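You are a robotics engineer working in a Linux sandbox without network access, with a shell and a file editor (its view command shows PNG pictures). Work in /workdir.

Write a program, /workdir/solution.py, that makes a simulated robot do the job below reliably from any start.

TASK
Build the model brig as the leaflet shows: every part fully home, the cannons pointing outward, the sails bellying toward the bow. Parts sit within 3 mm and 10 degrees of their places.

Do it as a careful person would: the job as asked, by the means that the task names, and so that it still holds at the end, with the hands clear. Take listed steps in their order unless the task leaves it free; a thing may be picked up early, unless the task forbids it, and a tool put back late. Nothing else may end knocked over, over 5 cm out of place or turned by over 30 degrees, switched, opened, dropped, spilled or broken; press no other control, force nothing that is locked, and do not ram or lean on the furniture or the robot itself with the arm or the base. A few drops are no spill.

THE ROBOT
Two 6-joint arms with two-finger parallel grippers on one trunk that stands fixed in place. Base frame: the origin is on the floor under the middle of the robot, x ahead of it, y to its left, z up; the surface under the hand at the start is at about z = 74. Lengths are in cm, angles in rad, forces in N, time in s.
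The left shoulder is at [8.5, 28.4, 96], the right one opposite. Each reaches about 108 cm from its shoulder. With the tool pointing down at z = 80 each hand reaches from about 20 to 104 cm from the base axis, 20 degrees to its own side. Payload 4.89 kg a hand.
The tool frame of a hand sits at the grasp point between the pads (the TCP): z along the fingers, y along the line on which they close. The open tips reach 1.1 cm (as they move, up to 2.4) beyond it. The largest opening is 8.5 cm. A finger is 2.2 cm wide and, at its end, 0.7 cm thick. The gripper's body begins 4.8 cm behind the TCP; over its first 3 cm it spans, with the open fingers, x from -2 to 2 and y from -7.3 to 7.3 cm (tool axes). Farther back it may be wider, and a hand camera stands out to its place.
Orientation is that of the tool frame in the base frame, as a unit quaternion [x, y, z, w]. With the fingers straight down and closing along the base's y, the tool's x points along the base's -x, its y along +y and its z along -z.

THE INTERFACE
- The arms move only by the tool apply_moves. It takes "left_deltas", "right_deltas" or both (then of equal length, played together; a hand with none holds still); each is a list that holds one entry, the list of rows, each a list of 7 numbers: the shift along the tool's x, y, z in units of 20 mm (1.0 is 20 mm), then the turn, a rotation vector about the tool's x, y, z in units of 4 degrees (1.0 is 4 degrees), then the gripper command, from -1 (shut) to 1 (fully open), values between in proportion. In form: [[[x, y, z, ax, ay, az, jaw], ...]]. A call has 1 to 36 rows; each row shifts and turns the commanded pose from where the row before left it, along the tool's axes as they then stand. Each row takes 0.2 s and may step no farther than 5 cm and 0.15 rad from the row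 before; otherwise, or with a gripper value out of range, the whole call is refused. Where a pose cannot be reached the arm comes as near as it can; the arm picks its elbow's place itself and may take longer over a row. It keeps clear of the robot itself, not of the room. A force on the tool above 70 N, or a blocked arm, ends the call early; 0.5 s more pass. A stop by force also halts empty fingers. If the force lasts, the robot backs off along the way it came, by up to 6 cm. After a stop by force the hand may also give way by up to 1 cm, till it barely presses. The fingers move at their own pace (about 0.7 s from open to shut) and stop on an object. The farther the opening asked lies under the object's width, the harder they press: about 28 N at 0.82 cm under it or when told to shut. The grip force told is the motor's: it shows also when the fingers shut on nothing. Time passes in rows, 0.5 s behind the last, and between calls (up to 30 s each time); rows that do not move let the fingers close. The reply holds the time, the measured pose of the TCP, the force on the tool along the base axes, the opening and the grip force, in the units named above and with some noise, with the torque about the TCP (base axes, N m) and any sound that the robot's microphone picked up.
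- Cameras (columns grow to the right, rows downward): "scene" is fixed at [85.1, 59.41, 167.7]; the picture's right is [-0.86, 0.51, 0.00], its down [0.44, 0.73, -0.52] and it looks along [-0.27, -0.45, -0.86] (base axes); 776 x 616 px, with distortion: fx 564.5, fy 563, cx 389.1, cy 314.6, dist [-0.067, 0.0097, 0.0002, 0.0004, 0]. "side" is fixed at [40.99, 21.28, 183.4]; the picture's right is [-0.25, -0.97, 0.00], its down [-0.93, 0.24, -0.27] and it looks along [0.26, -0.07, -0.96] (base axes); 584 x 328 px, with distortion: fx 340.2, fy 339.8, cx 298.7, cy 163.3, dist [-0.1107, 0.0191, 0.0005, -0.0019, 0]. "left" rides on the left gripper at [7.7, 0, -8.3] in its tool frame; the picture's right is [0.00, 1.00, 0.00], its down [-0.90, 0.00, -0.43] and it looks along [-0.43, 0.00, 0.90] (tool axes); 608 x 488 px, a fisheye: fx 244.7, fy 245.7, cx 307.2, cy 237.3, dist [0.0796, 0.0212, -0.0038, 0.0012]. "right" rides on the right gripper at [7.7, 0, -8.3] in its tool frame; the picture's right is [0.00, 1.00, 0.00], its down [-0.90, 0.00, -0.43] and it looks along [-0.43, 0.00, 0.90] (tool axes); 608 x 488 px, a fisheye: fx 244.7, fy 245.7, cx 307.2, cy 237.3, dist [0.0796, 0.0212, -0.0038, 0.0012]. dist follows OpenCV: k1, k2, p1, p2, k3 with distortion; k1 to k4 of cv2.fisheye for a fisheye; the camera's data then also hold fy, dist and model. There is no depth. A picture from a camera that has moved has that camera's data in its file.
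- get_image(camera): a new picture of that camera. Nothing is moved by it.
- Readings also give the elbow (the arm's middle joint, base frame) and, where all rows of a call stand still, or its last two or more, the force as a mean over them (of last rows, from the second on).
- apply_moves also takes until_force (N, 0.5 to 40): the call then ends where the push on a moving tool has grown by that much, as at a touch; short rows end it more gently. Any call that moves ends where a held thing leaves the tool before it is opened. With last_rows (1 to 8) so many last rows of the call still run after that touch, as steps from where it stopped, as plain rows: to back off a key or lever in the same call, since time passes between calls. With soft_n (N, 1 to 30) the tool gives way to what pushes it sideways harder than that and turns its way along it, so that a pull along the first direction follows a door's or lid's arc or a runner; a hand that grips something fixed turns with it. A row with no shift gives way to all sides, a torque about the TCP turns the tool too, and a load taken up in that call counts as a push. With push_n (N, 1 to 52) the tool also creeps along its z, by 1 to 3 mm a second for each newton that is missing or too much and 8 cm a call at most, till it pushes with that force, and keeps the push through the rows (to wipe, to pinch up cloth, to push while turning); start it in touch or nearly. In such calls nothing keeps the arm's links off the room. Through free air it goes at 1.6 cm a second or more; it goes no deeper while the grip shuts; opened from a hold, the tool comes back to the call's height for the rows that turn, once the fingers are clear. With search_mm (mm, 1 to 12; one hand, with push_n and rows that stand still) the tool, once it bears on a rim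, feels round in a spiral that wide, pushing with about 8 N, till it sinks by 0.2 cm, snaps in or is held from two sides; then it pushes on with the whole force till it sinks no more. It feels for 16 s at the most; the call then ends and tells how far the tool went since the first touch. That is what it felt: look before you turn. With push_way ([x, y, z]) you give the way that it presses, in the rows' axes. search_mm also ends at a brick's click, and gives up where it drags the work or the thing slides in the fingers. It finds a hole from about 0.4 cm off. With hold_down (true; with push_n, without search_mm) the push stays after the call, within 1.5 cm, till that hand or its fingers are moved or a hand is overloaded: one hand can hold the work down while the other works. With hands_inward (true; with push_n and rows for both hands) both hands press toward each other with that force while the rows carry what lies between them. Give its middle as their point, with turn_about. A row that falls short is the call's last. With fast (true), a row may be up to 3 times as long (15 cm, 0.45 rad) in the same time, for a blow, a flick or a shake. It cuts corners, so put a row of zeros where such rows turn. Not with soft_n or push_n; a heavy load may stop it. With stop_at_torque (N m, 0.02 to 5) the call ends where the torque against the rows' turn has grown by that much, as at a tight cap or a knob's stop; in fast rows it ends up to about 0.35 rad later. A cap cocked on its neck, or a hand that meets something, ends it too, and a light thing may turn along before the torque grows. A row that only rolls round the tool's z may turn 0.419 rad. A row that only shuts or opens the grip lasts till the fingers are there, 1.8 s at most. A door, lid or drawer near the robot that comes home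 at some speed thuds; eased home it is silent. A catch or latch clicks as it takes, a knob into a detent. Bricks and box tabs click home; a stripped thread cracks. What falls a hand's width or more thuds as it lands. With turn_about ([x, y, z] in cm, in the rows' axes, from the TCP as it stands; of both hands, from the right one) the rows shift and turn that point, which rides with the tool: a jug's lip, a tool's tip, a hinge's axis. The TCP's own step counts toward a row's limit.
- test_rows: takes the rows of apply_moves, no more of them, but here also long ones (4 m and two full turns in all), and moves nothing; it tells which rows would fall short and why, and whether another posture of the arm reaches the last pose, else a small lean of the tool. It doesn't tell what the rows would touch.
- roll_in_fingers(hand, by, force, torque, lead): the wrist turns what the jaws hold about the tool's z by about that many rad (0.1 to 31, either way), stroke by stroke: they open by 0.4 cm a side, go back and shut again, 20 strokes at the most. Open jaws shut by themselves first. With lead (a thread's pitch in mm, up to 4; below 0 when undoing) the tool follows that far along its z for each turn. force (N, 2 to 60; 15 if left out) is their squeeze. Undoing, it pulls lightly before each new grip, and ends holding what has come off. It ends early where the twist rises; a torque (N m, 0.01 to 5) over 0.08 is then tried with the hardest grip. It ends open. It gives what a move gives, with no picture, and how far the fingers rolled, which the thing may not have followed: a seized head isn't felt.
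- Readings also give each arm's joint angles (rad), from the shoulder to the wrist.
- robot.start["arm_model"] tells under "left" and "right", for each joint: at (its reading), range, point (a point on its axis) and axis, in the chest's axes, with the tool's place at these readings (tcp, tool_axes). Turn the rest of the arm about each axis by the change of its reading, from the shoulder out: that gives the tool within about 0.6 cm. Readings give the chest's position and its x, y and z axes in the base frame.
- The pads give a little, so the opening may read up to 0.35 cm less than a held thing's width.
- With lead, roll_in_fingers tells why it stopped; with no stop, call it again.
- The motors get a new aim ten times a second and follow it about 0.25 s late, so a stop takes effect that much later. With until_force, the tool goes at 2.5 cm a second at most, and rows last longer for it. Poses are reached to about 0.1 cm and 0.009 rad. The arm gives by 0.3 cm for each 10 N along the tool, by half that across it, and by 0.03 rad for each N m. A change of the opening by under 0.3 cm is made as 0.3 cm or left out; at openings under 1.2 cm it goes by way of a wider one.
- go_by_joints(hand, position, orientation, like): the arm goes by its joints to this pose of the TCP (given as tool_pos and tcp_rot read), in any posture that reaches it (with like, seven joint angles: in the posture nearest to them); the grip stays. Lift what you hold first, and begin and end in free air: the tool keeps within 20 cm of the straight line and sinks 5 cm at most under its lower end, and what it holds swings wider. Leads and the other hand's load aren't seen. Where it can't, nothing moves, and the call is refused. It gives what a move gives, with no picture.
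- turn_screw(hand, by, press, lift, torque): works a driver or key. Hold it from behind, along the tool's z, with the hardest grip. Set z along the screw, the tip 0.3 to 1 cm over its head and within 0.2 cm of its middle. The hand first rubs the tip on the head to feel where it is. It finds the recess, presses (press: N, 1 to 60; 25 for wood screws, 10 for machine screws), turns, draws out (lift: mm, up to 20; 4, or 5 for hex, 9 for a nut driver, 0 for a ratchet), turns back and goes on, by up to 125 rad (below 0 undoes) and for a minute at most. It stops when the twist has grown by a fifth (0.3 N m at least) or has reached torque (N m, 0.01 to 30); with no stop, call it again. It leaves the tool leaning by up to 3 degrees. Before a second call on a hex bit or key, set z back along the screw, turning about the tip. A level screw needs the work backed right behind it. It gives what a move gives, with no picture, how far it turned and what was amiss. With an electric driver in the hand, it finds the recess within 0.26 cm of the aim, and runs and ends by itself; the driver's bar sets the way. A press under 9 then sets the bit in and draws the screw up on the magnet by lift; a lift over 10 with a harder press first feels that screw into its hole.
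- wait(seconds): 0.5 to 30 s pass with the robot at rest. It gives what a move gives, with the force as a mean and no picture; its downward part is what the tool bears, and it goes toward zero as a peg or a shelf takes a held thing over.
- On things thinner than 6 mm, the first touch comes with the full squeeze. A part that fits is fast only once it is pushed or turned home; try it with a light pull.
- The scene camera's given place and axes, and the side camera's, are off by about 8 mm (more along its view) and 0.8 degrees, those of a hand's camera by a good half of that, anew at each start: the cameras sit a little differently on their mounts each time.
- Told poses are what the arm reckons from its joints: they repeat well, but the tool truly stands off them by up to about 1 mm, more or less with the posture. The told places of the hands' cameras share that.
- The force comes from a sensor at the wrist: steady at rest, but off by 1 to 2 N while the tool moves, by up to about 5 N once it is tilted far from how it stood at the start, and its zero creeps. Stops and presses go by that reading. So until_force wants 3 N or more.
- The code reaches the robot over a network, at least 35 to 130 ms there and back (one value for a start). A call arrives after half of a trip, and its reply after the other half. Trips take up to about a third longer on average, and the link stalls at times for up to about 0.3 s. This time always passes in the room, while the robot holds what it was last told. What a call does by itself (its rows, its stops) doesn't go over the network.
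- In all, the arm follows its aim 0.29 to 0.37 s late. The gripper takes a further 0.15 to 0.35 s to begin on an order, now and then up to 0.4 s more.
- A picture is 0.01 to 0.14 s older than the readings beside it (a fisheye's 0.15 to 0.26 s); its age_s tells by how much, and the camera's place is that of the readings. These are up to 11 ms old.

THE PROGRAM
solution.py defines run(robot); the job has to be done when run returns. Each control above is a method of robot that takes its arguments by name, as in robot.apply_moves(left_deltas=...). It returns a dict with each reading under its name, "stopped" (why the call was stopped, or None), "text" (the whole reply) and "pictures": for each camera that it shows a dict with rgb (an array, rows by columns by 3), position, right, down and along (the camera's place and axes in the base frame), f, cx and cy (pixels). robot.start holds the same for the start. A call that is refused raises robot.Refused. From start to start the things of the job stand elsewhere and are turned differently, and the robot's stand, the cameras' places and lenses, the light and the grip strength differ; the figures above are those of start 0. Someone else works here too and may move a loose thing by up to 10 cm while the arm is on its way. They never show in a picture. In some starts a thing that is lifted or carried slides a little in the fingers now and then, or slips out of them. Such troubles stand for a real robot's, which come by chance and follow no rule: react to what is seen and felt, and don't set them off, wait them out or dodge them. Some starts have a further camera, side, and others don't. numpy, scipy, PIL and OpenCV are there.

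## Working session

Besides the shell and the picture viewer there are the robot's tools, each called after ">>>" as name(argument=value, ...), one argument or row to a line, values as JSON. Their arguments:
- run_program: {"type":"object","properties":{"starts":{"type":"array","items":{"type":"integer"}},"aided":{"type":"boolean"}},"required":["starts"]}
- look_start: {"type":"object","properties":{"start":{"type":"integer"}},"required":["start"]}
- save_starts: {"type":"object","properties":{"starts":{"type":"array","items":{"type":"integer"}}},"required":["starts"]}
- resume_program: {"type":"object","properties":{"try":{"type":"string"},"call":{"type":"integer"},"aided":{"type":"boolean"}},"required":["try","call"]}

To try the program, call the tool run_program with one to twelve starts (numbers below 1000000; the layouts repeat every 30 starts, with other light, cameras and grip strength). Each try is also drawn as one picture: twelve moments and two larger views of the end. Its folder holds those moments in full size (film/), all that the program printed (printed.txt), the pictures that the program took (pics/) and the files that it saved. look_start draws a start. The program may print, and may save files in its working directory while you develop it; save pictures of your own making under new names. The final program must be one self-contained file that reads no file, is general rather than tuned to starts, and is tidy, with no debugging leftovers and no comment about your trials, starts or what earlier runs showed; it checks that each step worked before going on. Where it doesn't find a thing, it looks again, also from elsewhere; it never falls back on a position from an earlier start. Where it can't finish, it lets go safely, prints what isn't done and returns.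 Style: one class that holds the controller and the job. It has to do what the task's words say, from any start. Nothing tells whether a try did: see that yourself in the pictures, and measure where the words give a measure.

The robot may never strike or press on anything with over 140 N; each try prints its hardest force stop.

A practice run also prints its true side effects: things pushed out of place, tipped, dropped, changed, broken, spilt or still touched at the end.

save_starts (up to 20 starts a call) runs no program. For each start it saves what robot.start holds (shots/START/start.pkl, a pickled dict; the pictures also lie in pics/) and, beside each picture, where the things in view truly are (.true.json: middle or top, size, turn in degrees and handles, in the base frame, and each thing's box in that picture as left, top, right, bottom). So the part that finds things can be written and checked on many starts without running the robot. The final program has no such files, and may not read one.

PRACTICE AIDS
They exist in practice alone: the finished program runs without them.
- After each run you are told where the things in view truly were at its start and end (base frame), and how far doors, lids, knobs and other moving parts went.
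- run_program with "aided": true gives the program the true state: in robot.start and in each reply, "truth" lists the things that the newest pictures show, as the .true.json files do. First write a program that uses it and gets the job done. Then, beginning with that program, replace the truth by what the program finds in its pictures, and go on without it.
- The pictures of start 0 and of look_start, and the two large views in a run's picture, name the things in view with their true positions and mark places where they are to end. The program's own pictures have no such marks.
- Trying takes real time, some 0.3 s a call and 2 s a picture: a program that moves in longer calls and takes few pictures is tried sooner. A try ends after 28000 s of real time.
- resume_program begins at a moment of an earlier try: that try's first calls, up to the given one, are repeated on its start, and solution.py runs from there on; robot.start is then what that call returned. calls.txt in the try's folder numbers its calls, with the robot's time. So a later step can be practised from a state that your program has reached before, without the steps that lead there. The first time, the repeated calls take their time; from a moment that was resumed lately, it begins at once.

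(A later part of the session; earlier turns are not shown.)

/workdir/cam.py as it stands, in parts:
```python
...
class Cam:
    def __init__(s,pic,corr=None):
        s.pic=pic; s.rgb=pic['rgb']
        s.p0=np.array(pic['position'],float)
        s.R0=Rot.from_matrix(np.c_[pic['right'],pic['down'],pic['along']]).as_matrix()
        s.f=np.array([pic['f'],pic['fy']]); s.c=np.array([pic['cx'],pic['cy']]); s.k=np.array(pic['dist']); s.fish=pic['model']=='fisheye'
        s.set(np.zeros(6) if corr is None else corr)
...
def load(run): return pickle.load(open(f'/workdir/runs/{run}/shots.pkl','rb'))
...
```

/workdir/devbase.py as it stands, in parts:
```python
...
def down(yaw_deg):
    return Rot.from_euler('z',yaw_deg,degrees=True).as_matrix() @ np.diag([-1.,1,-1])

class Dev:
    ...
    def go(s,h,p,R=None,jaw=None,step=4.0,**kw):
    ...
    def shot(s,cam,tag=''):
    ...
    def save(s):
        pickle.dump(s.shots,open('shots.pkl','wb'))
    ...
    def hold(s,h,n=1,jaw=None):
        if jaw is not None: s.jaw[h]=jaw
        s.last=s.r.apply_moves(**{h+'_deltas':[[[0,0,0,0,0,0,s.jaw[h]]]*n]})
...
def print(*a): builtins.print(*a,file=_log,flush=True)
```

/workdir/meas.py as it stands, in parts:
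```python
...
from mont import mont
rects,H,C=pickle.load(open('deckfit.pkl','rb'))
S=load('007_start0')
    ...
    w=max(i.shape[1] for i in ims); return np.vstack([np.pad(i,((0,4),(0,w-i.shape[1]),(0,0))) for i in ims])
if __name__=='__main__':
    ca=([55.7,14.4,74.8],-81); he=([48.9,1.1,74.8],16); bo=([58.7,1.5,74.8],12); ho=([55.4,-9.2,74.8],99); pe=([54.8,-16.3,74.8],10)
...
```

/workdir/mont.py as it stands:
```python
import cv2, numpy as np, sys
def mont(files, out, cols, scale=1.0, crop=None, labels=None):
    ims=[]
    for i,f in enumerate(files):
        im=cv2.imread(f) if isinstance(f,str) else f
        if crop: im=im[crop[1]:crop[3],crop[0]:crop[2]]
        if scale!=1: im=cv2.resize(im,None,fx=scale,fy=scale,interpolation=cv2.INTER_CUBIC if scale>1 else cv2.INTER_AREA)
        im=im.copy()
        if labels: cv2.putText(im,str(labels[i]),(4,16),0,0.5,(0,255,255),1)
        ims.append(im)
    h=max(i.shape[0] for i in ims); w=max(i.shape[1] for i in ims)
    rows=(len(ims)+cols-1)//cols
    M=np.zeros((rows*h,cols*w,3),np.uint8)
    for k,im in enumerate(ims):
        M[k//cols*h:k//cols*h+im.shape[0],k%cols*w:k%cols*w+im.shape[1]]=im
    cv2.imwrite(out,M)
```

View /workdir/v/m1.png

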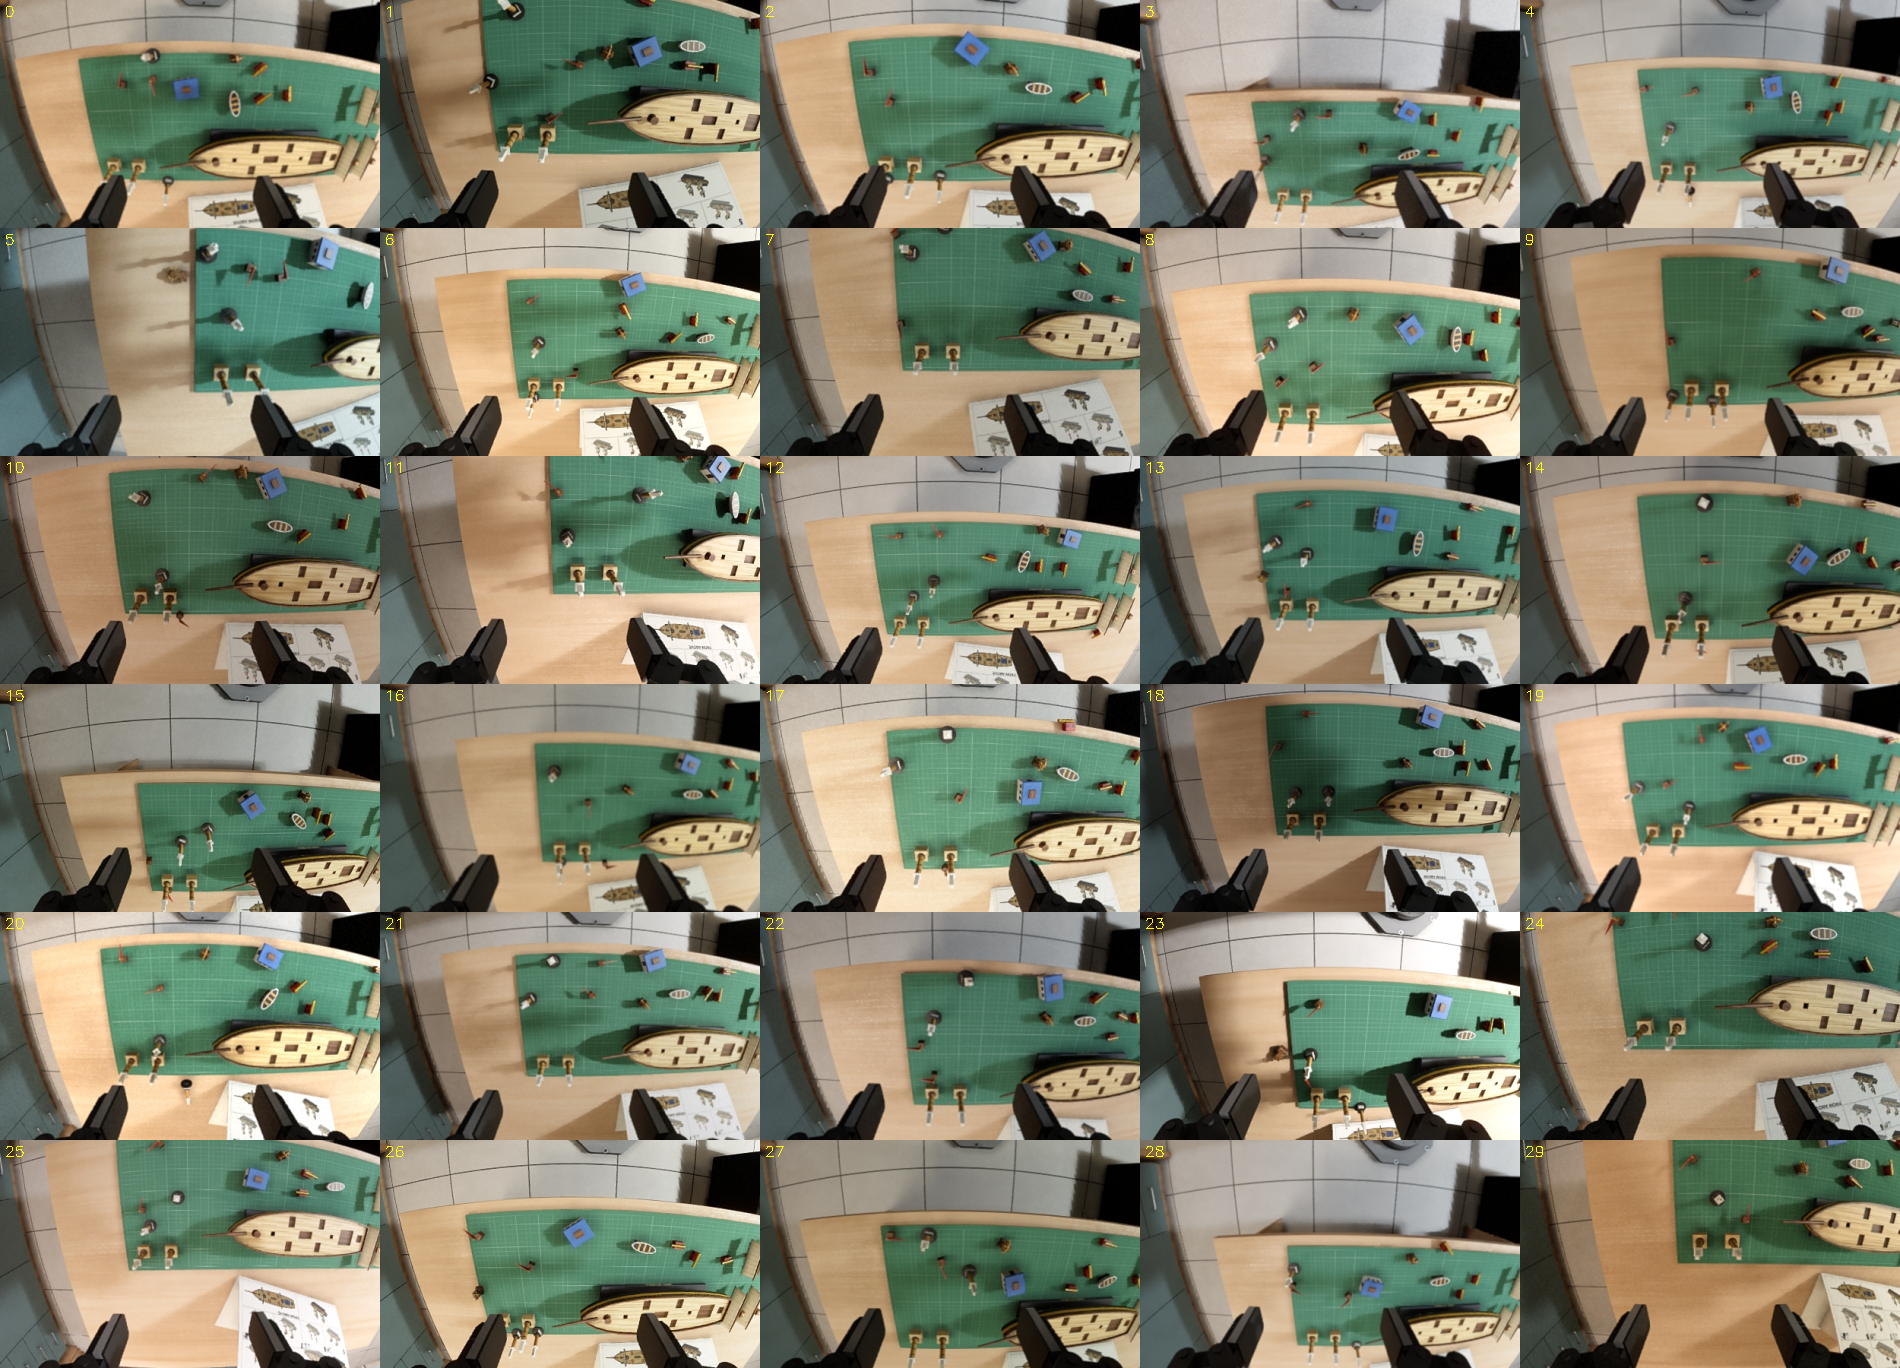

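```bash
mkdir -p /workdir/src; cd /workdir; cat > src/a_geom.py <<'E'
"""Builds the model brig of the leaflet with a two-armed robot.

Every part has a shape model. The hand cameras find the parts by fitting these models to the
pictures, a planner picks the hand and the grip that suit both the part and its seat, and the
part is eased into the seat by touch. Lengths are in cm, poses are 4 x 4 matrices.
"""
import itertools

import cv2
import numpy as np
from scipy.spatial import ConvexHull
from scipy.spatial.transform import Rotation

cv2.setNumThreads(1)
X, Y, Z = np.eye(3)


# ------------------------------------------------------------------ poses

def pose(at=(0, 0, 0), turn=(0, 0, 0)):
    """The pose with this place and this rotation vector."""
    out = np.eye(4)
    out[:3, :3] = cv2.Rodrigues(np.array(turn, float))[0]
    out[:3, 3] = at
    return out


def spin(axis, degrees):
    return pose(turn=np.radians(degrees) * axis)


def inverse(p):
    out = np.eye(4)
    out[:3, :3] = p[:3, :3].T
    out[:3, 3] = -p[:3, 3] @ p[:3, :3]
    return out


def carry(p, points):
    """Points of a frame, seen from the frame in which it has the pose p."""
    return points @ p[:3, :3].T + p[:3, 3]


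def turn_of(p):
    return Rotation.from_matrix(p[:3, :3]).as_rotvec()


def angle_between(a, b):
    """The angle between two poses, in degrees."""
    return np.degrees(np.arccos(np.clip(((a[:3, :3] * b[:3, :3]).sum() - 1) / 2, -1, 1)))


def unit(v):
    return v / (np.linalg.norm(v, axis=-1, keepdims=True) + 1e-12)


def norm(v):
    return np.linalg.norm(v, axis=-1)
E
cat > src/b_shape.py <<'E'


# ------------------------------------------------------------------ shapes

PAINTS = ['red', 'brass', 'black', 'brown', 'tan', 'white', 'blue', 'cloth', 'pale', 'mat', 'table']


def box(sx, sy, z0, z1, x=0.0, y=0.0):
    return np.array(list(itertools.product((x - sx / 2, x + sx / 2), (y - sy / 2, y + sy / 2), (z0, z1))))


def lathe(profile, start=(0, 0, 0), axis=Z, sides=16):
    """Rings (distance along the axis, radius) round an axis."""
    u = unit(np.cross(axis, Y if abs(axis[1]) < 0.9 else X))
    a = np.arange(sides)[:, None] * 2 * np.pi / sides
    ring = np.cos(a) * u + np.sin(a) * np.cross(axis, u)
    return np.concatenate([np.array(start) + t * axis + r * ring for t, r in profile])


def peg(side, z0, z1, taper):
    """A square peg whose end at z1 is chamfered."""
    tip = side - 2 * abs(taper) * 0.6
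    return np.vstack([box(side, side, z0, z1 - taper), box(tip, tip, z1, z1)])


class Shape:
    """A rigid thing made of convex, painted pieces, with points spread over its edges and skin."""

    def __init__(self, pieces, spacing=0.25):
        planes, first, edges, skin = [], [], [], []
        for points, paint in pieces:
            first.append(len(planes))
            self._add_piece(ConvexHull(points), PAINTS.index(paint), spacing, planes, edges, skin)
        self.planes, self.first = np.array(planes, np.float32), np.array(first)
        self.corners = np.vstack([points for points, _ in pieces])
        self.middle = (self.corners.min(0) + self.corners.max(0)) / 2
        self.radius = norm(self.corners - self.middle).max()
        edges, skin = np.vstack(edges), np.vstack(skin)
        edges = edges[self.distance(edges[:, :3]) > -0.02]
        skin = skin[self.distance(skin[:, :3] + 0.01 * skin[:, 3:6]) > 0]
        self.edge_at, self.edge_way = edges[:, :3], edges[:, 3:6]
        self.edge_faces, self.edge_sharp = edges[:, 6:8].astype(int), edges[:, 8] > 0
        self.skin_at, self.skin_way = skin[:, :3], skin[:, 3:6]
        self.skin_area, self.skin_paint = skin[:, 6], skin[:, 7].astype(int)

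    @staticmethod
    def _add_piece(hull, paint, spacing, planes, edges, skin):
        faces, face_of = np.unique(hull.equations.round(4) + 0.0, axis=0, return_inverse=True)
        base = len(planes)
        planes.extend(faces)
        for i, j in itertools.product(range(len(face_of)), range(3)):
            f, g = face_of[i], face_of[hull.neighbors[i, j]]
            if f < g:
                a, b = hull.points[np.delete(hull.simplices[i], j)]
                count = max(1, round(norm(b - a) / spacing))
                at = a + (np.arange(count)[:, None] + 0.5) / count * (b - a)
                rest = [*unit(b - a), base + f, base + g, faces[f, :3] @ faces[g, :3] < 0.8]
                edges.append(np.c_[at, np.tile(rest, (count, 1))])
        a, b, c = hull.points[hull.simplices].transpose(1, 0, 2)
        area = norm(np.cross(b - a, c - a)) / 2
        count = max(6, round(area.sum() / spacing ** 2))
        k = np.arange(count)
        i = np.searchsorted(np.cumsum(area), (k + 0.5) / count * area.sum())
        u, v = np.sqrt((k * 0.7549 + 0.5) % 1)[:, None], ((k * 0.5698 + 0.5) % 1)[:, None]
        at = a[i] + u * (b[i] - a[i] + v * (c[i] - b[i]))
        skin.append(np.c_[at, hull.equations[i, :3], np.tile([area.sum() / count, paint], (count, 1))])

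    def distance(self, points):
        """How far points lie outside the shape (a little too short off its corners)."""
        above = points.astype(np.float32) @ self.planes[:, :3].T + self.planes[:, 3]
        return np.maximum.reduceat(above, self.first, axis=1).min(1)

    def hides(self, points, eye, grown=-0.015):
        """Which points the shape hides from the eye."""
        way = unit(points - eye)
        near = np.flatnonzero(norm(np.cross(way, self.middle - eye)) < self.radius + 0.3)
        out = np.zeros(len(points), bool)
        if len(near):
            offset = self.planes[:, 3] - np.float32(grown)
            a = points[near].astype(np.float32) @ self.planes[:, :3].T + offset
            b = self.planes[:, :3] @ eye.astype(np.float32) + offset
            t = a / (a - b + np.float32(1e-9))
            enters = np.maximum.reduceat(np.where(a > 0, np.where(b > 0, 2, t), 0), self.first, axis=1)
            leaves = np.minimum.reduceat(np.where((a <= 0) & (b > 0), t, 1), self.first, axis=1)
            out[near] = (enters < leaves).any(1)
        return out

    def outline(self, eye):
        """The edge points that would show from the eye if nothing hid them."""
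        front = (self.planes[:, :3] @ eye + self.planes[:, 3] > 0)[self.edge_faces]
        return np.flatnonzero((front[:, 0] != front[:, 1]) | (front[:, 0] & self.edge_sharp))
E
cat > src/c_view.py <<'E'


# ------------------------------------------------------------------ pictures

class View:
    """One picture of a hand's fisheye camera, with the things known to stand before it."""

    def __init__(self, picture, mount, hand=None, screens=()):
        self.rgb, self.hand, self.screens = picture['rgb'], hand, list(screens)
        self.focal = np.array([picture['f'], picture['fy']])
        self.centre = np.array([picture['cx'], picture['cy']])
        self.lens = np.array(picture['dist'])
        self.told = np.eye(4)
        axes = np.c_[picture['right'], picture['down'], picture['along']]
        self.told[:3] = np.c_[Rotation.from_matrix(axes).as_matrix(), picture['position']]
        self.smooth = cv2.GaussianBlur(self.rgb.astype(np.float32), (0, 0), 0.6)
        self.remount(mount)

    def remount(self, mount):
        """Takes the camera to sit off its told place by the pose `mount`."""
        self.pose = self.told @ mount
        self.eye = self.pose[:3, 3]

    def project(self, points):
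        q = (points - self.eye) @ self.pose[:3, :3]
        r = np.hypot(q[..., 0], q[..., 1]) + 1e-9
        t = np.arctan2(r, q[..., 2])
        k, s = self.lens, t * t
        bent = t * (1 + s * (k[0] + s * (k[1] + s * (k[2] + s * k[3]))))
        return q[..., :2] * (bent / r)[..., None] * self.focal + self.centre

    def inside(self, pixels):
        height, width = self.rgb.shape[:2]
        return ((norm(pixels - self.centre) < 1.2 * self.focal[0]) & (pixels > 4).all(-1)
                & (pixels[..., 0] < width - 5) & (pixels[..., 1] < height - 5))

    def sees(self, points, others=()):
        """Which points lie in the picture, hidden neither by the hand nor by the others."""
        seen = self.inside(self.project(points))
        for shape, place in itertools.chain(self.screens, others):
            back, i = inverse(place), np.flatnonzero(seen)
            seen[i] = ~shape.hides(carry(back, points[i]), carry(back, self.eye))
        return seen

    def sample(self, pixels, image=None):
        pixels = pixels.astype(np.float32)
        image = self.smooth if image is None else image
        return cv2.remap(image, pixels[..., 0], pixels[..., 1], cv2.INTER_LINEAR, None, cv2.BORDER_REPLICATE)

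    def edges_of(self, shape, place, others=()):
        """The shape's edge points that show, in its frame, and the ways along them."""
        eye = carry(inverse(place), self.eye)
        i = shape.outline(eye)
        i = i[~shape.hides(shape.edge_at[i], eye)]
        i = i[self.sees(carry(place, shape.edge_at[i]), others)]
        return shape.edge_at[i], shape.edge_way[i]

    def profiles(self, points, ways, reach):
        """Across each edge: its pixel, its normal, offsets, and how fast the colour changes there."""
        at = self.project(points)
        along = unit(self.project(points + 0.01 * ways) - at)
        across = along[:, ::-1] * (1, -1)
        offsets = np.arange(-reach - 1, reach + 1.1, 0.5)
        line = at[:, None] + offsets[:, None] * across[:, None]
        colours = sum(self.sample(line + k * along[:, None]) for k in (-1.2, 0, 1.2)) / 3
        slope = norm(colours[:, 2:] - colours[:, :-2]) / np.sqrt(colours[:, 1:-1].mean(-1) / 100 + 0.3)
        return at, across, offsets[1:-1], slope

    def match_edges(self, points, ways, reach):
        """For each edge point the nearest clear edge in the picture: pixel, normal and weight."""
        at, across, offsets, slope = self.profiles(points, ways, reach)
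        left, mid, right = slope[:, :-2], slope[:, 1:-1], slope[:, 2:]
        offsets = offsets[1:-1]
        merit = (mid >= left) * (mid > right) * mid / (mid + 25) * np.exp(-(offsets / reach) ** 2)
        pick = np.arange(len(at)), merit.argmax(1)
        left, mid, right = left[pick], mid[pick], right[pick]
        shift = offsets[pick[1]] + np.clip(0.25 * (left - right) / (left - 2 * mid + right - 1e-6), -0.3, 0.3)
        weight = (merit[pick] > 0) * mid ** 2 / (mid ** 2 + 15 ** 2)
        return at + shift[:, None] * across, across, weight
E
cat > dims.py <<'E'
import sys
exec(open('src/a_geom.py').read()+open('src/b_shape.py').read()+open('src/c_view.py').read())
import pickle
from scipy.optimize import least_squares
from mont import mont
rects,H,C=pickle.load(open('deckfit.pkl','rb'))
S=pickle.load(open('runs/007_start0/shots.pkl','rb'))
def mk(s):
    c=C[int(s['cam']=='right')]; return View(s,pose(c[:3],c[3:]))
V=[mk(s) for s in S]
def cannon(w=1.6,l=2.4,h=1.6,bz=2.0,mz=2.63,br=0.45,mr=0.33,bk=-0.95,wy=0.7,wz=0.95,wr=0.42,wt=0.05):
    return [(box(w,l,0,h),'red'),(lathe([(bk-br,0.05),(bk-0.7*br,0.72*br),(bk,br),(mz,mr)],(0,0,bz),Y),'brass')]+[(lathe([(-w/2-wt,wr),(w/2+wt,wr)],(0,s*wy,wz),X,12),'black') for s in (-1,1)]
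def helm(w=1.8,l=2.0,h=1.0,pw=1.0,pt=0.4,ph=3.1,wz=2.65,wr=1.2,wt=0.12):
    return [(box(w,l,0,h),'brown')]+[(box(pt,pw,h,ph,x=s*(w-pt)/2),'brown') for s in (-1,1)]+[(lathe([(-wt,wr),(wt,wr)],(0,0,wz),X,24),'tan')]
def boat(l=3.6,w=1.8,h=1.2,a=2.95,b=1.1,top=2.4,mid=1.9,k1=0.96,k2=0.6,ia=2.68,ib=0.9,sx=1.3,sw=0.5):
    e=lambda prof:lathe(prof,sides=32)
    return [(box(l,w,0,h),'brown'),(e([(h,k2),(mid,k1),(top,1)])*(a,b,1),'white'),(e([(top-0.1,1),(top+0.01,1)])*(ia,ib,1),'black')]+[(box(sw,1.75,top-0.1,top+0.06,x=s*sx),'tan') for s in (-1,0,1)]
def house(l=4.6,w=4.0,h=3.0,rl=5.0,rw=4.2,rh=3.25,rt=3.4,rc=0.15,sl=1.8,sw=1.3,sh=3.8,wx=1.3,ww=0.72,w0=1.6,w1=2.4,dw=1.0,d0=0.7,d1=2.7):
    return [(box(l,w,0,h),'white'),(np.vstack([box(rl,rw,h,rh),box(rl-2*rc,rw-2*rc,rt,rt)]),'blue'),(box(sl,sw,rt,sh),'brown'),(box(l+0.04,dw,d0,d1),'brown')]+[(box(ww,w+0.04,w0,w1,x=s*wx),'black') for s in (-1,0,1)]
def pennant(w=1.4,h=1.8,r=0.16,top=4.0,f0=2.6,f1=3.9,fx=3.3,fz=3.25,ft=0.06):
    return [(box(w,w,0,h),'brown'),(lathe([(h,r),(top,r)],sides=12),'tan'),(np.vstack([box(0,2*ft,f0,f1,x=0.15),box(0,2*ft,fz-0.02,fz+0.02,x=fx)]),'red')]
def topmast(dr=1.7,dh=0.4,w=1.6,h=1.6,cw=1.55,ch=2.0,r0=0.48,r1=0.45,p0=6.2,p1=6.5,pw=1.3,hw=0.6,top=9.5,tp=0.25):
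    return [(lathe([(0,dr),(dh,dr)],sides=32),'black'),(box(w,w,dh,h),'white'),(box(cw,cw,h,ch),'black'),(lathe([(ch,r0),(p0,r1)]),'tan'),(box(pw,pw,p0,p1),'white'),(peg(hw,p1,top,tp),'white')]
def mast(bw=3.0,bh=2.2,rr=0.95,rh=2.5,r0=0.63,r1=0.58,p0=8.7,p1=9.0,pw=1.6,hw=0.8,top=12.2,tp=0.25,b0=3.9,b1=5.85,b2=7.7):
    return [(box(bw,bw,0,bh),'pale'),(lathe([(bh,rr),(rh,rr)],sides=24),'black'),(lathe([(rh,r0),(p0,r1)]),'tan'),(box(pw,pw,p0,p1),'white'),(peg(hw,p1,top,tp),'white')]+[(lathe([(b-0.09,r0+0.02),(b+0.09,r0+0.02)]),'black') for b in (b0,b1,b2)]
def sail(cw=1.4,c0=5.0,c1=6.8,yx=0.95,yz=6.4,yl=5.4,yr=0.28,ye=0.18,pr=0.6,hw=0.62,top=6.9):
    return [(box(cw,cw,c0,c1),'brown'),(lathe([(-yl,ye),(0,yr),(yl,ye)],(yx,0,yz),Y,12),'brown'),(lathe([(0,pr),(c0,pr)]),'pale'),(box(hw,hw,c0,top),'pale')]
import inspect
def fit(fn,place,views,free=(0,1,5),fixed=(),show=None,**init):
    names=list(inspect.signature(fn).parameters); p0=np.array([init.get(n,inspect.signature(fn).parameters[n].default) for n in names],float)
    p=p0.copy(); ii=list(views); views=[V[i] for i in views]; offs=np.zeros((len(views),3))
    for it,reach in enumerate([6,4,3,3,2,2,1.5,1.5,1.5]):
        pcs=fn(*p); sh=Shape(pcs,0.12)
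        # sensitivity of edge points to the parameters: by nearest piece edge, barycentric in its corners
        D=[]
        for k in range(len(p)):
            q=p.copy(); q[k]+=1e-3; D.append((np.vstack([a for a,_ in fn(*q)])-sh.corners)/1e-3)
        D=np.array(D); seg=[]; o=0
        for a,_ in pcs:
            hl=ConvexHull(a); e={tuple(sorted((s[i],s[j]))) for s in hl.simplices for i,j in ((0,1),(1,2),(0,2))}; seg+=[(o+i,o+j) for i,j in e]; o+=len(a)
        seg=np.array(seg); A=sh.corners[seg[:,0]];B=sh.corners[seg[:,1]]
        J=[];r=[];W=[]
        for vi,v in enumerate(views):
            pl=pose(offs[vi])@place
            at,way=v.edges_of(sh,pl)
            t=np.clip(((at[:,None]-A)*(B-A)).sum(-1)/(((B-A)**2).sum(-1)+1e-12),0,1); d=norm(A+t[...,None]*(B-A)-at[:,None]); k=d.argmin(1); t=t[np.arange(len(k)),k][:,None]
            dP=(D[:,seg[k,0]]*(1-t)+D[:,seg[k,1]]*t)@place[:3,:3].T
            Wp=carry(pl,at); px,n,w=v.match_edges(Wp,way@place[:3,:3].T,reach); uv=v.project(Wp)
            G=np.stack([((v.project(Wp+1e-3*e)-uv)*n).sum(1)/1e-3 for e in np.eye(3)],1)
            Jv=np.zeros((len(at),3*len(views))); Jv[:,3*vi:3*vi+3]=G
            J.append(np.c_[(dP*G).sum(-1).T,np.c_[G,np.cross(Wp-place[:3,3],G)][:,free],Jv]); r.append(((px-uv)*n).sum(1)); W.append(w)
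        J=np.vstack(J);r=np.concatenate(r);W=np.concatenate(W)
        pri=np.r_[[1e9 if (it<2 or n in fixed) else 30 for n in names],np.full(len(free),1.),np.full(offs.size,3000.)]; cur=np.r_[p-p0,np.zeros(len(free)),offs.ravel()]
        dx=np.zeros(J.shape[1])
        for _ in range(6):
            w=W/(1+((r-J@dx)/(0.3*reach))**2); dx=np.linalg.solve(J.T@(J*w[:,None])+np.diag(pri),J.T@(w*r)-pri*cur)
        p+=dx[:len(p)]; d6=np.zeros(6); d6[list(free)]=dx[len(p):len(p)+len(free)]; offs+=dx[-offs.size:].reshape(-1,3)
        c=place[:3,3].copy(); place=pose(c+d6[:3],d6[3:])@pose(-c)@place
    print(fn.__name__,' '.join(f'{n}={x:.3f}' for n,x in zip(names,p)),'| at',place[:3,3].round(2),np.degrees(turn_of(place)).round(1),'med',np.median(abs(r[W>0.5])).round(2))
    out=[]
    for vi,v in list(enumerate(views))[:show]:
        pl=pose(offs[vi])@place
        uv=v.project(carry(pl,v.edges_of(sh,pl)[0])); c=(uv.min(0)+uv.max(0))/2; h=(uv.max(0)-uv.min(0)).max()/2+6; s=150/h
        im=cv2.warpAffine(v.rgb[...,::-1],np.array([[-s,0,150+s*c[0]],[0,-s,150+s*c[1]]]),(300,300),flags=cv2.INTER_CUBIC)
        for q in (c-uv)*s+150: cv2.circle(im,tuple(np.round(q).astype(int)),0,(255,0,255),1)
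        out.append(im)
    return out
def P(x,y,yaw,dx=0,dy=0,z=74.8): return pose((x,y,z))@spin(Z,yaw)@pose((dx,dy,0))
if __name__=='__main__':
    o=[]; f=(0,1,2,5)
    o+=fit(cannon,P(55.7,14.4,99,0,-0.75),range(0,4),f,show=3)
    o+=fit(helm,P(48.9,1.1,16),range(4,10),f,show=3)
    o+=fit(boat,P(58.7,1.5,12),[10,11,12,5],f,show=3)
    o+=fit(house,P(55.4,-9.2,99),range(22,26),f,show=3)
    o+=fit(pennant,P(54.8,-16.3,10,-1.3),[23,24,25,26,28,31,32],f,show=3)
    o+=fit(topmast,P(48.6,-16.5,10),range(30,34),f,show=3)
    o+=fit(mast,P(76,-29,0),range(34,38),(0,1,2,3,4,5),show=2)
    o+=fit(sail,P(57,47,-90),range(13,18),(0,1,3,4,5),show=2)
    o+=fit(sail,P(73,47,-90),[18,19,20,21,14],(0,1,3,4,5),show=2,cw=1.6,yx=1.05,yl=7.1,hw=0.82)
    mont(o,'v/m1.png',6)
E
time python3 dims.py
```

```text
cannon w=1.606 l=2.401 h=1.587 bz=1.930 mz=2.607 br=0.409 mr=0.269 bk=-0.942 wy=0.697 wz=0.898 wr=0.396 wt=0.046 | at [56.48 14.49 74.91] [ 0.   0.  99.5] med 0.31
helm w=1.781 l=1.996 h=0.986 pw=1.051 pt=0.385 ph=3.059 wz=2.594 wr=1.186 wt=0.131 | at [48.88  1.1  74.89] [ 0.  0. 16.] med 0.21
boat l=3.587 w=1.661 h=1.112 a=2.969 b=1.121 top=2.367 mid=1.602 k1=0.988 k2=0.524 ia=2.677 ib=0.899 sx=1.298 sw=0.493 | at [58.69  1.49 74.83] [ 0.   0.  12.2] med 0.17
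house l=4.569 w=4.037 h=3.020 rl=4.996 rw=4.194 rh=3.236 rt=3.407 rc=0.140 sl=1.767 sw=1.382 sh=3.742 wx=1.285 ww=0.708 w0=1.698 w1=2.476 dw=0.999 d0=0.781 d1=2.593 | at [55.44 -9.2  74.81] [ 0.   0.  98.7] med 0.19
pennant w=1.367 h=1.729 r=0.142 top=3.949 f0=2.660 f1=3.863 fx=3.272 fz=3.196 ft=0.101 | at [ 53.54 -16.49  74.82] [0.  0.  9.7] med 0.28
topmast dr=1.680 dh=0.339 w=1.596 h=1.565 cw=1.573 ch=1.921 r0=0.459 r1=0.452 p0=6.267 p1=6.433 pw=1.350 hw=0.589 top=9.446 tp=0.303 | at [ 48.62 -16.51  74.87] [0.  0.  9.9] med 0.28
mast bw=3.021 bh=2.147 rr=0.912 rh=2.513 r0=0.613 r1=0.584 p0=8.796 p1=9.033 pw=1.656 hw=0.805 top=12.121 tp=0.197 b0=3.874 b1=5.861 b2=7.652 | at [ 76.05 -29.01  74.87] [-0.1 -0.2 -0.1] med 0.23
sail cw=1.438 c0=5.228 c1=6.890 yx=0.938 yz=6.170 yl=5.207 yr=0.306 ye=0.215 pr=0.597 hw=0.630 top=6.973 | at [57.01 47.01 74.8 ] [  0.3   0.2 -90.1] med 0.32
sail cw=1.644 c0=5.206 c1=6.873 yx=1.090 yz=6.043 yl=6.996 yr=0.317 ye=0.193 pr=0.603 hw=0.793 top=6.927 | at [73.02 46.97 74.8 ] [  0.1   0.  -90. ] med 0.19
real	0m4.792s
user	0m9.025s
sys	0m0.146s
```

View /workdir/v/m1.png

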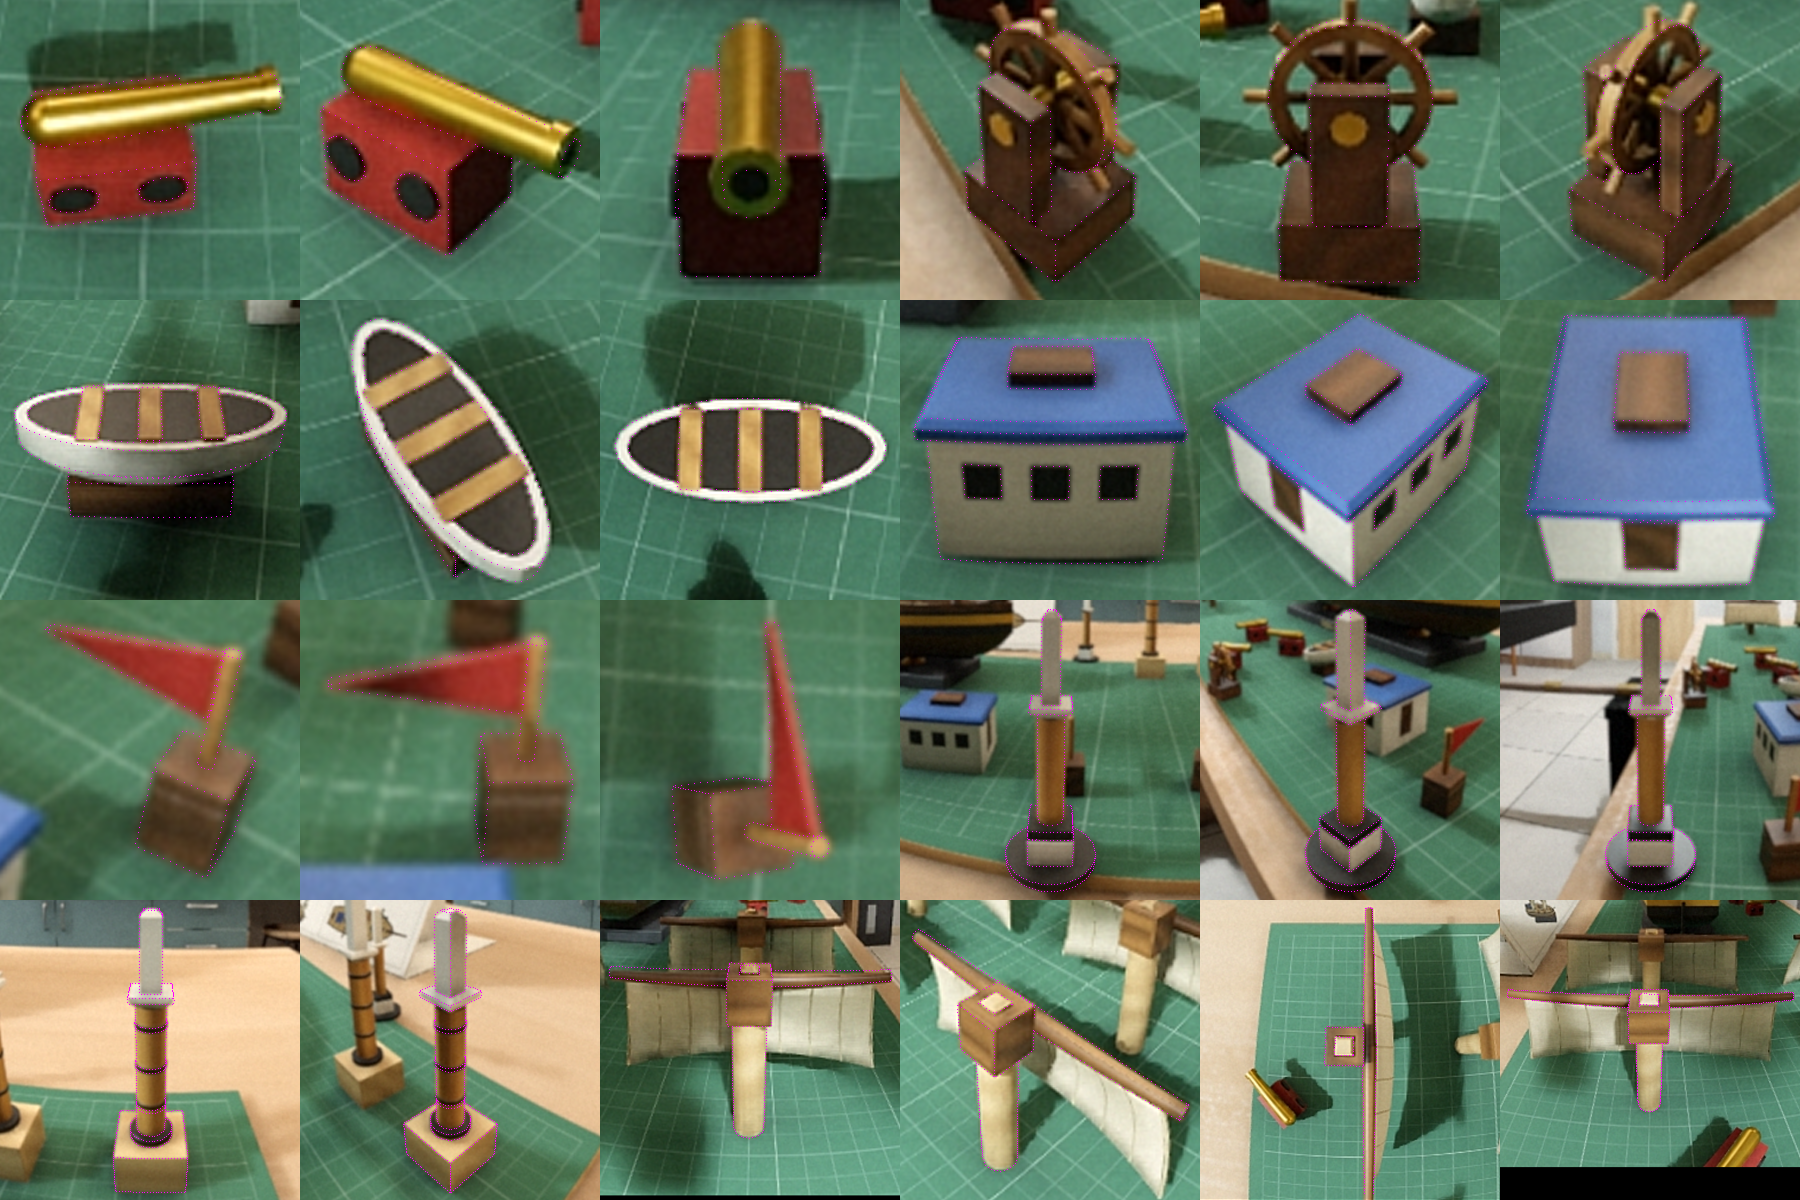

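```bash
cd /workdir; cat devbase.py > solution.py; cat >> solution.py <<'E'
def run(robot):
    d=Dev(robot); h='left'
    d.go('right',[45,-45,112],down(0))
    def rel(v,n=1,**kw):
        p0,R0=d.pose(h)
        d.last=robot.apply_moves(left_deltas=[[[v[0]/2,v[1]/2,v[2]/2,v[3]/4,v[4]/4,v[5]/4,d.jaw[h]]]*n],**kw)
        p,R=d.pose(h)
        print('rel',v,n,kw,'moved',np.round(R0.T@(p-p0),2),np.round(np.degrees(Rot.from_matrix(R0.T@R).as_rotvec()),2),'at',p,d.last['left_tcp_rot'],'F',d.last['left_contact_force'],d.last['left_wrist_torque'],'w',d.last['left_grip_width'],d.last['left_grip_force'],d.last['stopped'],d.last['clock'])
    d.go(h,[56.48,14.49,85],down(9.5+0),jaw=0)
    for v in [(0,0,0),(0,0,0),(.02,0,0),(.02,0,0),(.02,0,0),(.02,0,0),(-.02,0,0),(-.02,0,0),(-.02,0,0),(-.02,0,0),(0,.05,0),(0,.05,0),(0,-.05,0),(0,-.05,0),(0,0,.05),(0,0,.05),(0,0,-.05),(0,0,-.05),(1,0,0),(-1,0,0),(0,1,0),(0,-1,0),(0,0,1),(0,0,-1),(0,0,1)]:
        rel(v+(0,0,0))
    for v in [(0,0,.3),(0,0,.3),(0,0,-.3),(0,0,-.3),(0,.3,0),(0,.3,0),(0,-.3,0),(0,-.3,0)]:
        rel((0,0,0)+v)
    d.go(h,[56.48,14.49,82],down(9.5),jaw=-0.2)
    d.go(h,[56.48,14.49,78.05],down(9.5)); d.shot(h)
    d.hold(h,1,-1); print(d.last['text']); d.shot(h)
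    d.go(h,[56.48,14.49,88]); d.shot(h)
    d.go(h,[70.04+2.9,11.57+2.91,86.5],down(0)); d.shot(h)
    d.go(h,[70.04+2.9,11.57+2.91,86.0],down(0)); d.shot(h)
    rel((0,0,.1,0,0,0),20,until_force=5); print(d.last['text']); d.shot(h)
    rel((0,0,0,0,0,0),2,push_n=20,search_mm=3); print(d.last['text']); d.shot(h)
    rel((0,0,0,0,0,0),2,push_n=35); print(d.last['text']); d.shot(h)
    d.hold(h,1,-0.3); rel((0,0,-2,0,0,0),2); d.shot(h)
    d.save()
E
```

```text
(no output)
```

>>> run_program(
  starts=[0],
)

```text
start 0: the program ran to its end; ended at 63 s after 55 calls; force stops 0; side effects: none; picture: runs/008_start0/film.png
truly, at the start (base frame, cm): ship cannon middle [70.0, 51.7, 76.1], turned 135.0 degrees; ship cannon middle [51.2, 6.3, 76.1], turned 43.0 degrees; ship cannon middle [57.2, 8.3, 76.1], turned -139.0 degrees; ship cannon middle [55.7, 14.4, 76.1], turned -81.0 degrees; deck house middle [55.4, -9.2, 76.7], turned 99.0 degrees; ship boat middle [58.7, 1.5, 76.0], turned 12.0 degrees; ship helm middle [48.9, 1.1, 76.8], turned 16.0 degrees; thick mast middle [76.0, -22.0, 80.9], turned -90.0 degrees; wide sail middle [73.0, 46.2, 78.9], turned -90.0 degrees; topmast middle [81.9, -14.5, 79.5], turned 167.0 degrees; narrow sail middle [57.0, 46.2, 79.1], turned -90.0 degrees; pennant middle [54.8, -16.3, 76.8], turned 10.0 degrees; thick mast middle [76.0, -29.0, 80.9], turned -90.0 degrees; wide sail middle [73.0, 38.7, 78.9], turned -90.0 degrees; topmast middle [48.6, -16.5, 79.5], turned 10.0 degrees; narrow sail middle [57.0, 38.7, 79.1], turned -90.0 degrees
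truly, at the end (base frame, cm): ship cannon middle [70.0, 51.7, 76.1], turned 135.0 degrees; ship cannon middle [51.2, 6.3, 76.1], turned 43.0 degrees; ship cannon middle [57.2, 8.3, 76.1], turned -139.0 degrees; ship cannon middle [72.1, 14.5, 82.9], turned -90.0 degrees; deck house middle [55.4, -9.2, 76.7], turned 99.0 degrees; ship boat middle [58.7, 1.5, 76.0], turned 12.0 degrees; ship helm middle [48.9, 1.1, 76.8], turned 16.0 degrees; thick mast middle [76.0, -22.0, 80.9], turned -90.0 degrees; wide sail middle [73.0, 46.2, 78.9], turned -90.0 degrees; topmast middle [81.9, -14.5, 79.5], turned 167.0 degrees; narrow sail middle [57.0, 46.2, 79.1], turned -90.0 degrees; pennant middle [54.8, -16.3, 76.8], turned 10.0 degrees; thick mast middle [76.0, -29.0, 80.9], turned -90.0 degrees; wide sail middle [73.0, 38.7, 78.9], turned -90.0 degrees; topmast middle [48.6, -16.5, 79.5], turned 10.0 degrees; narrow sail middle [57.0, 38.7, 79.1], turned -90.0 degrees
```

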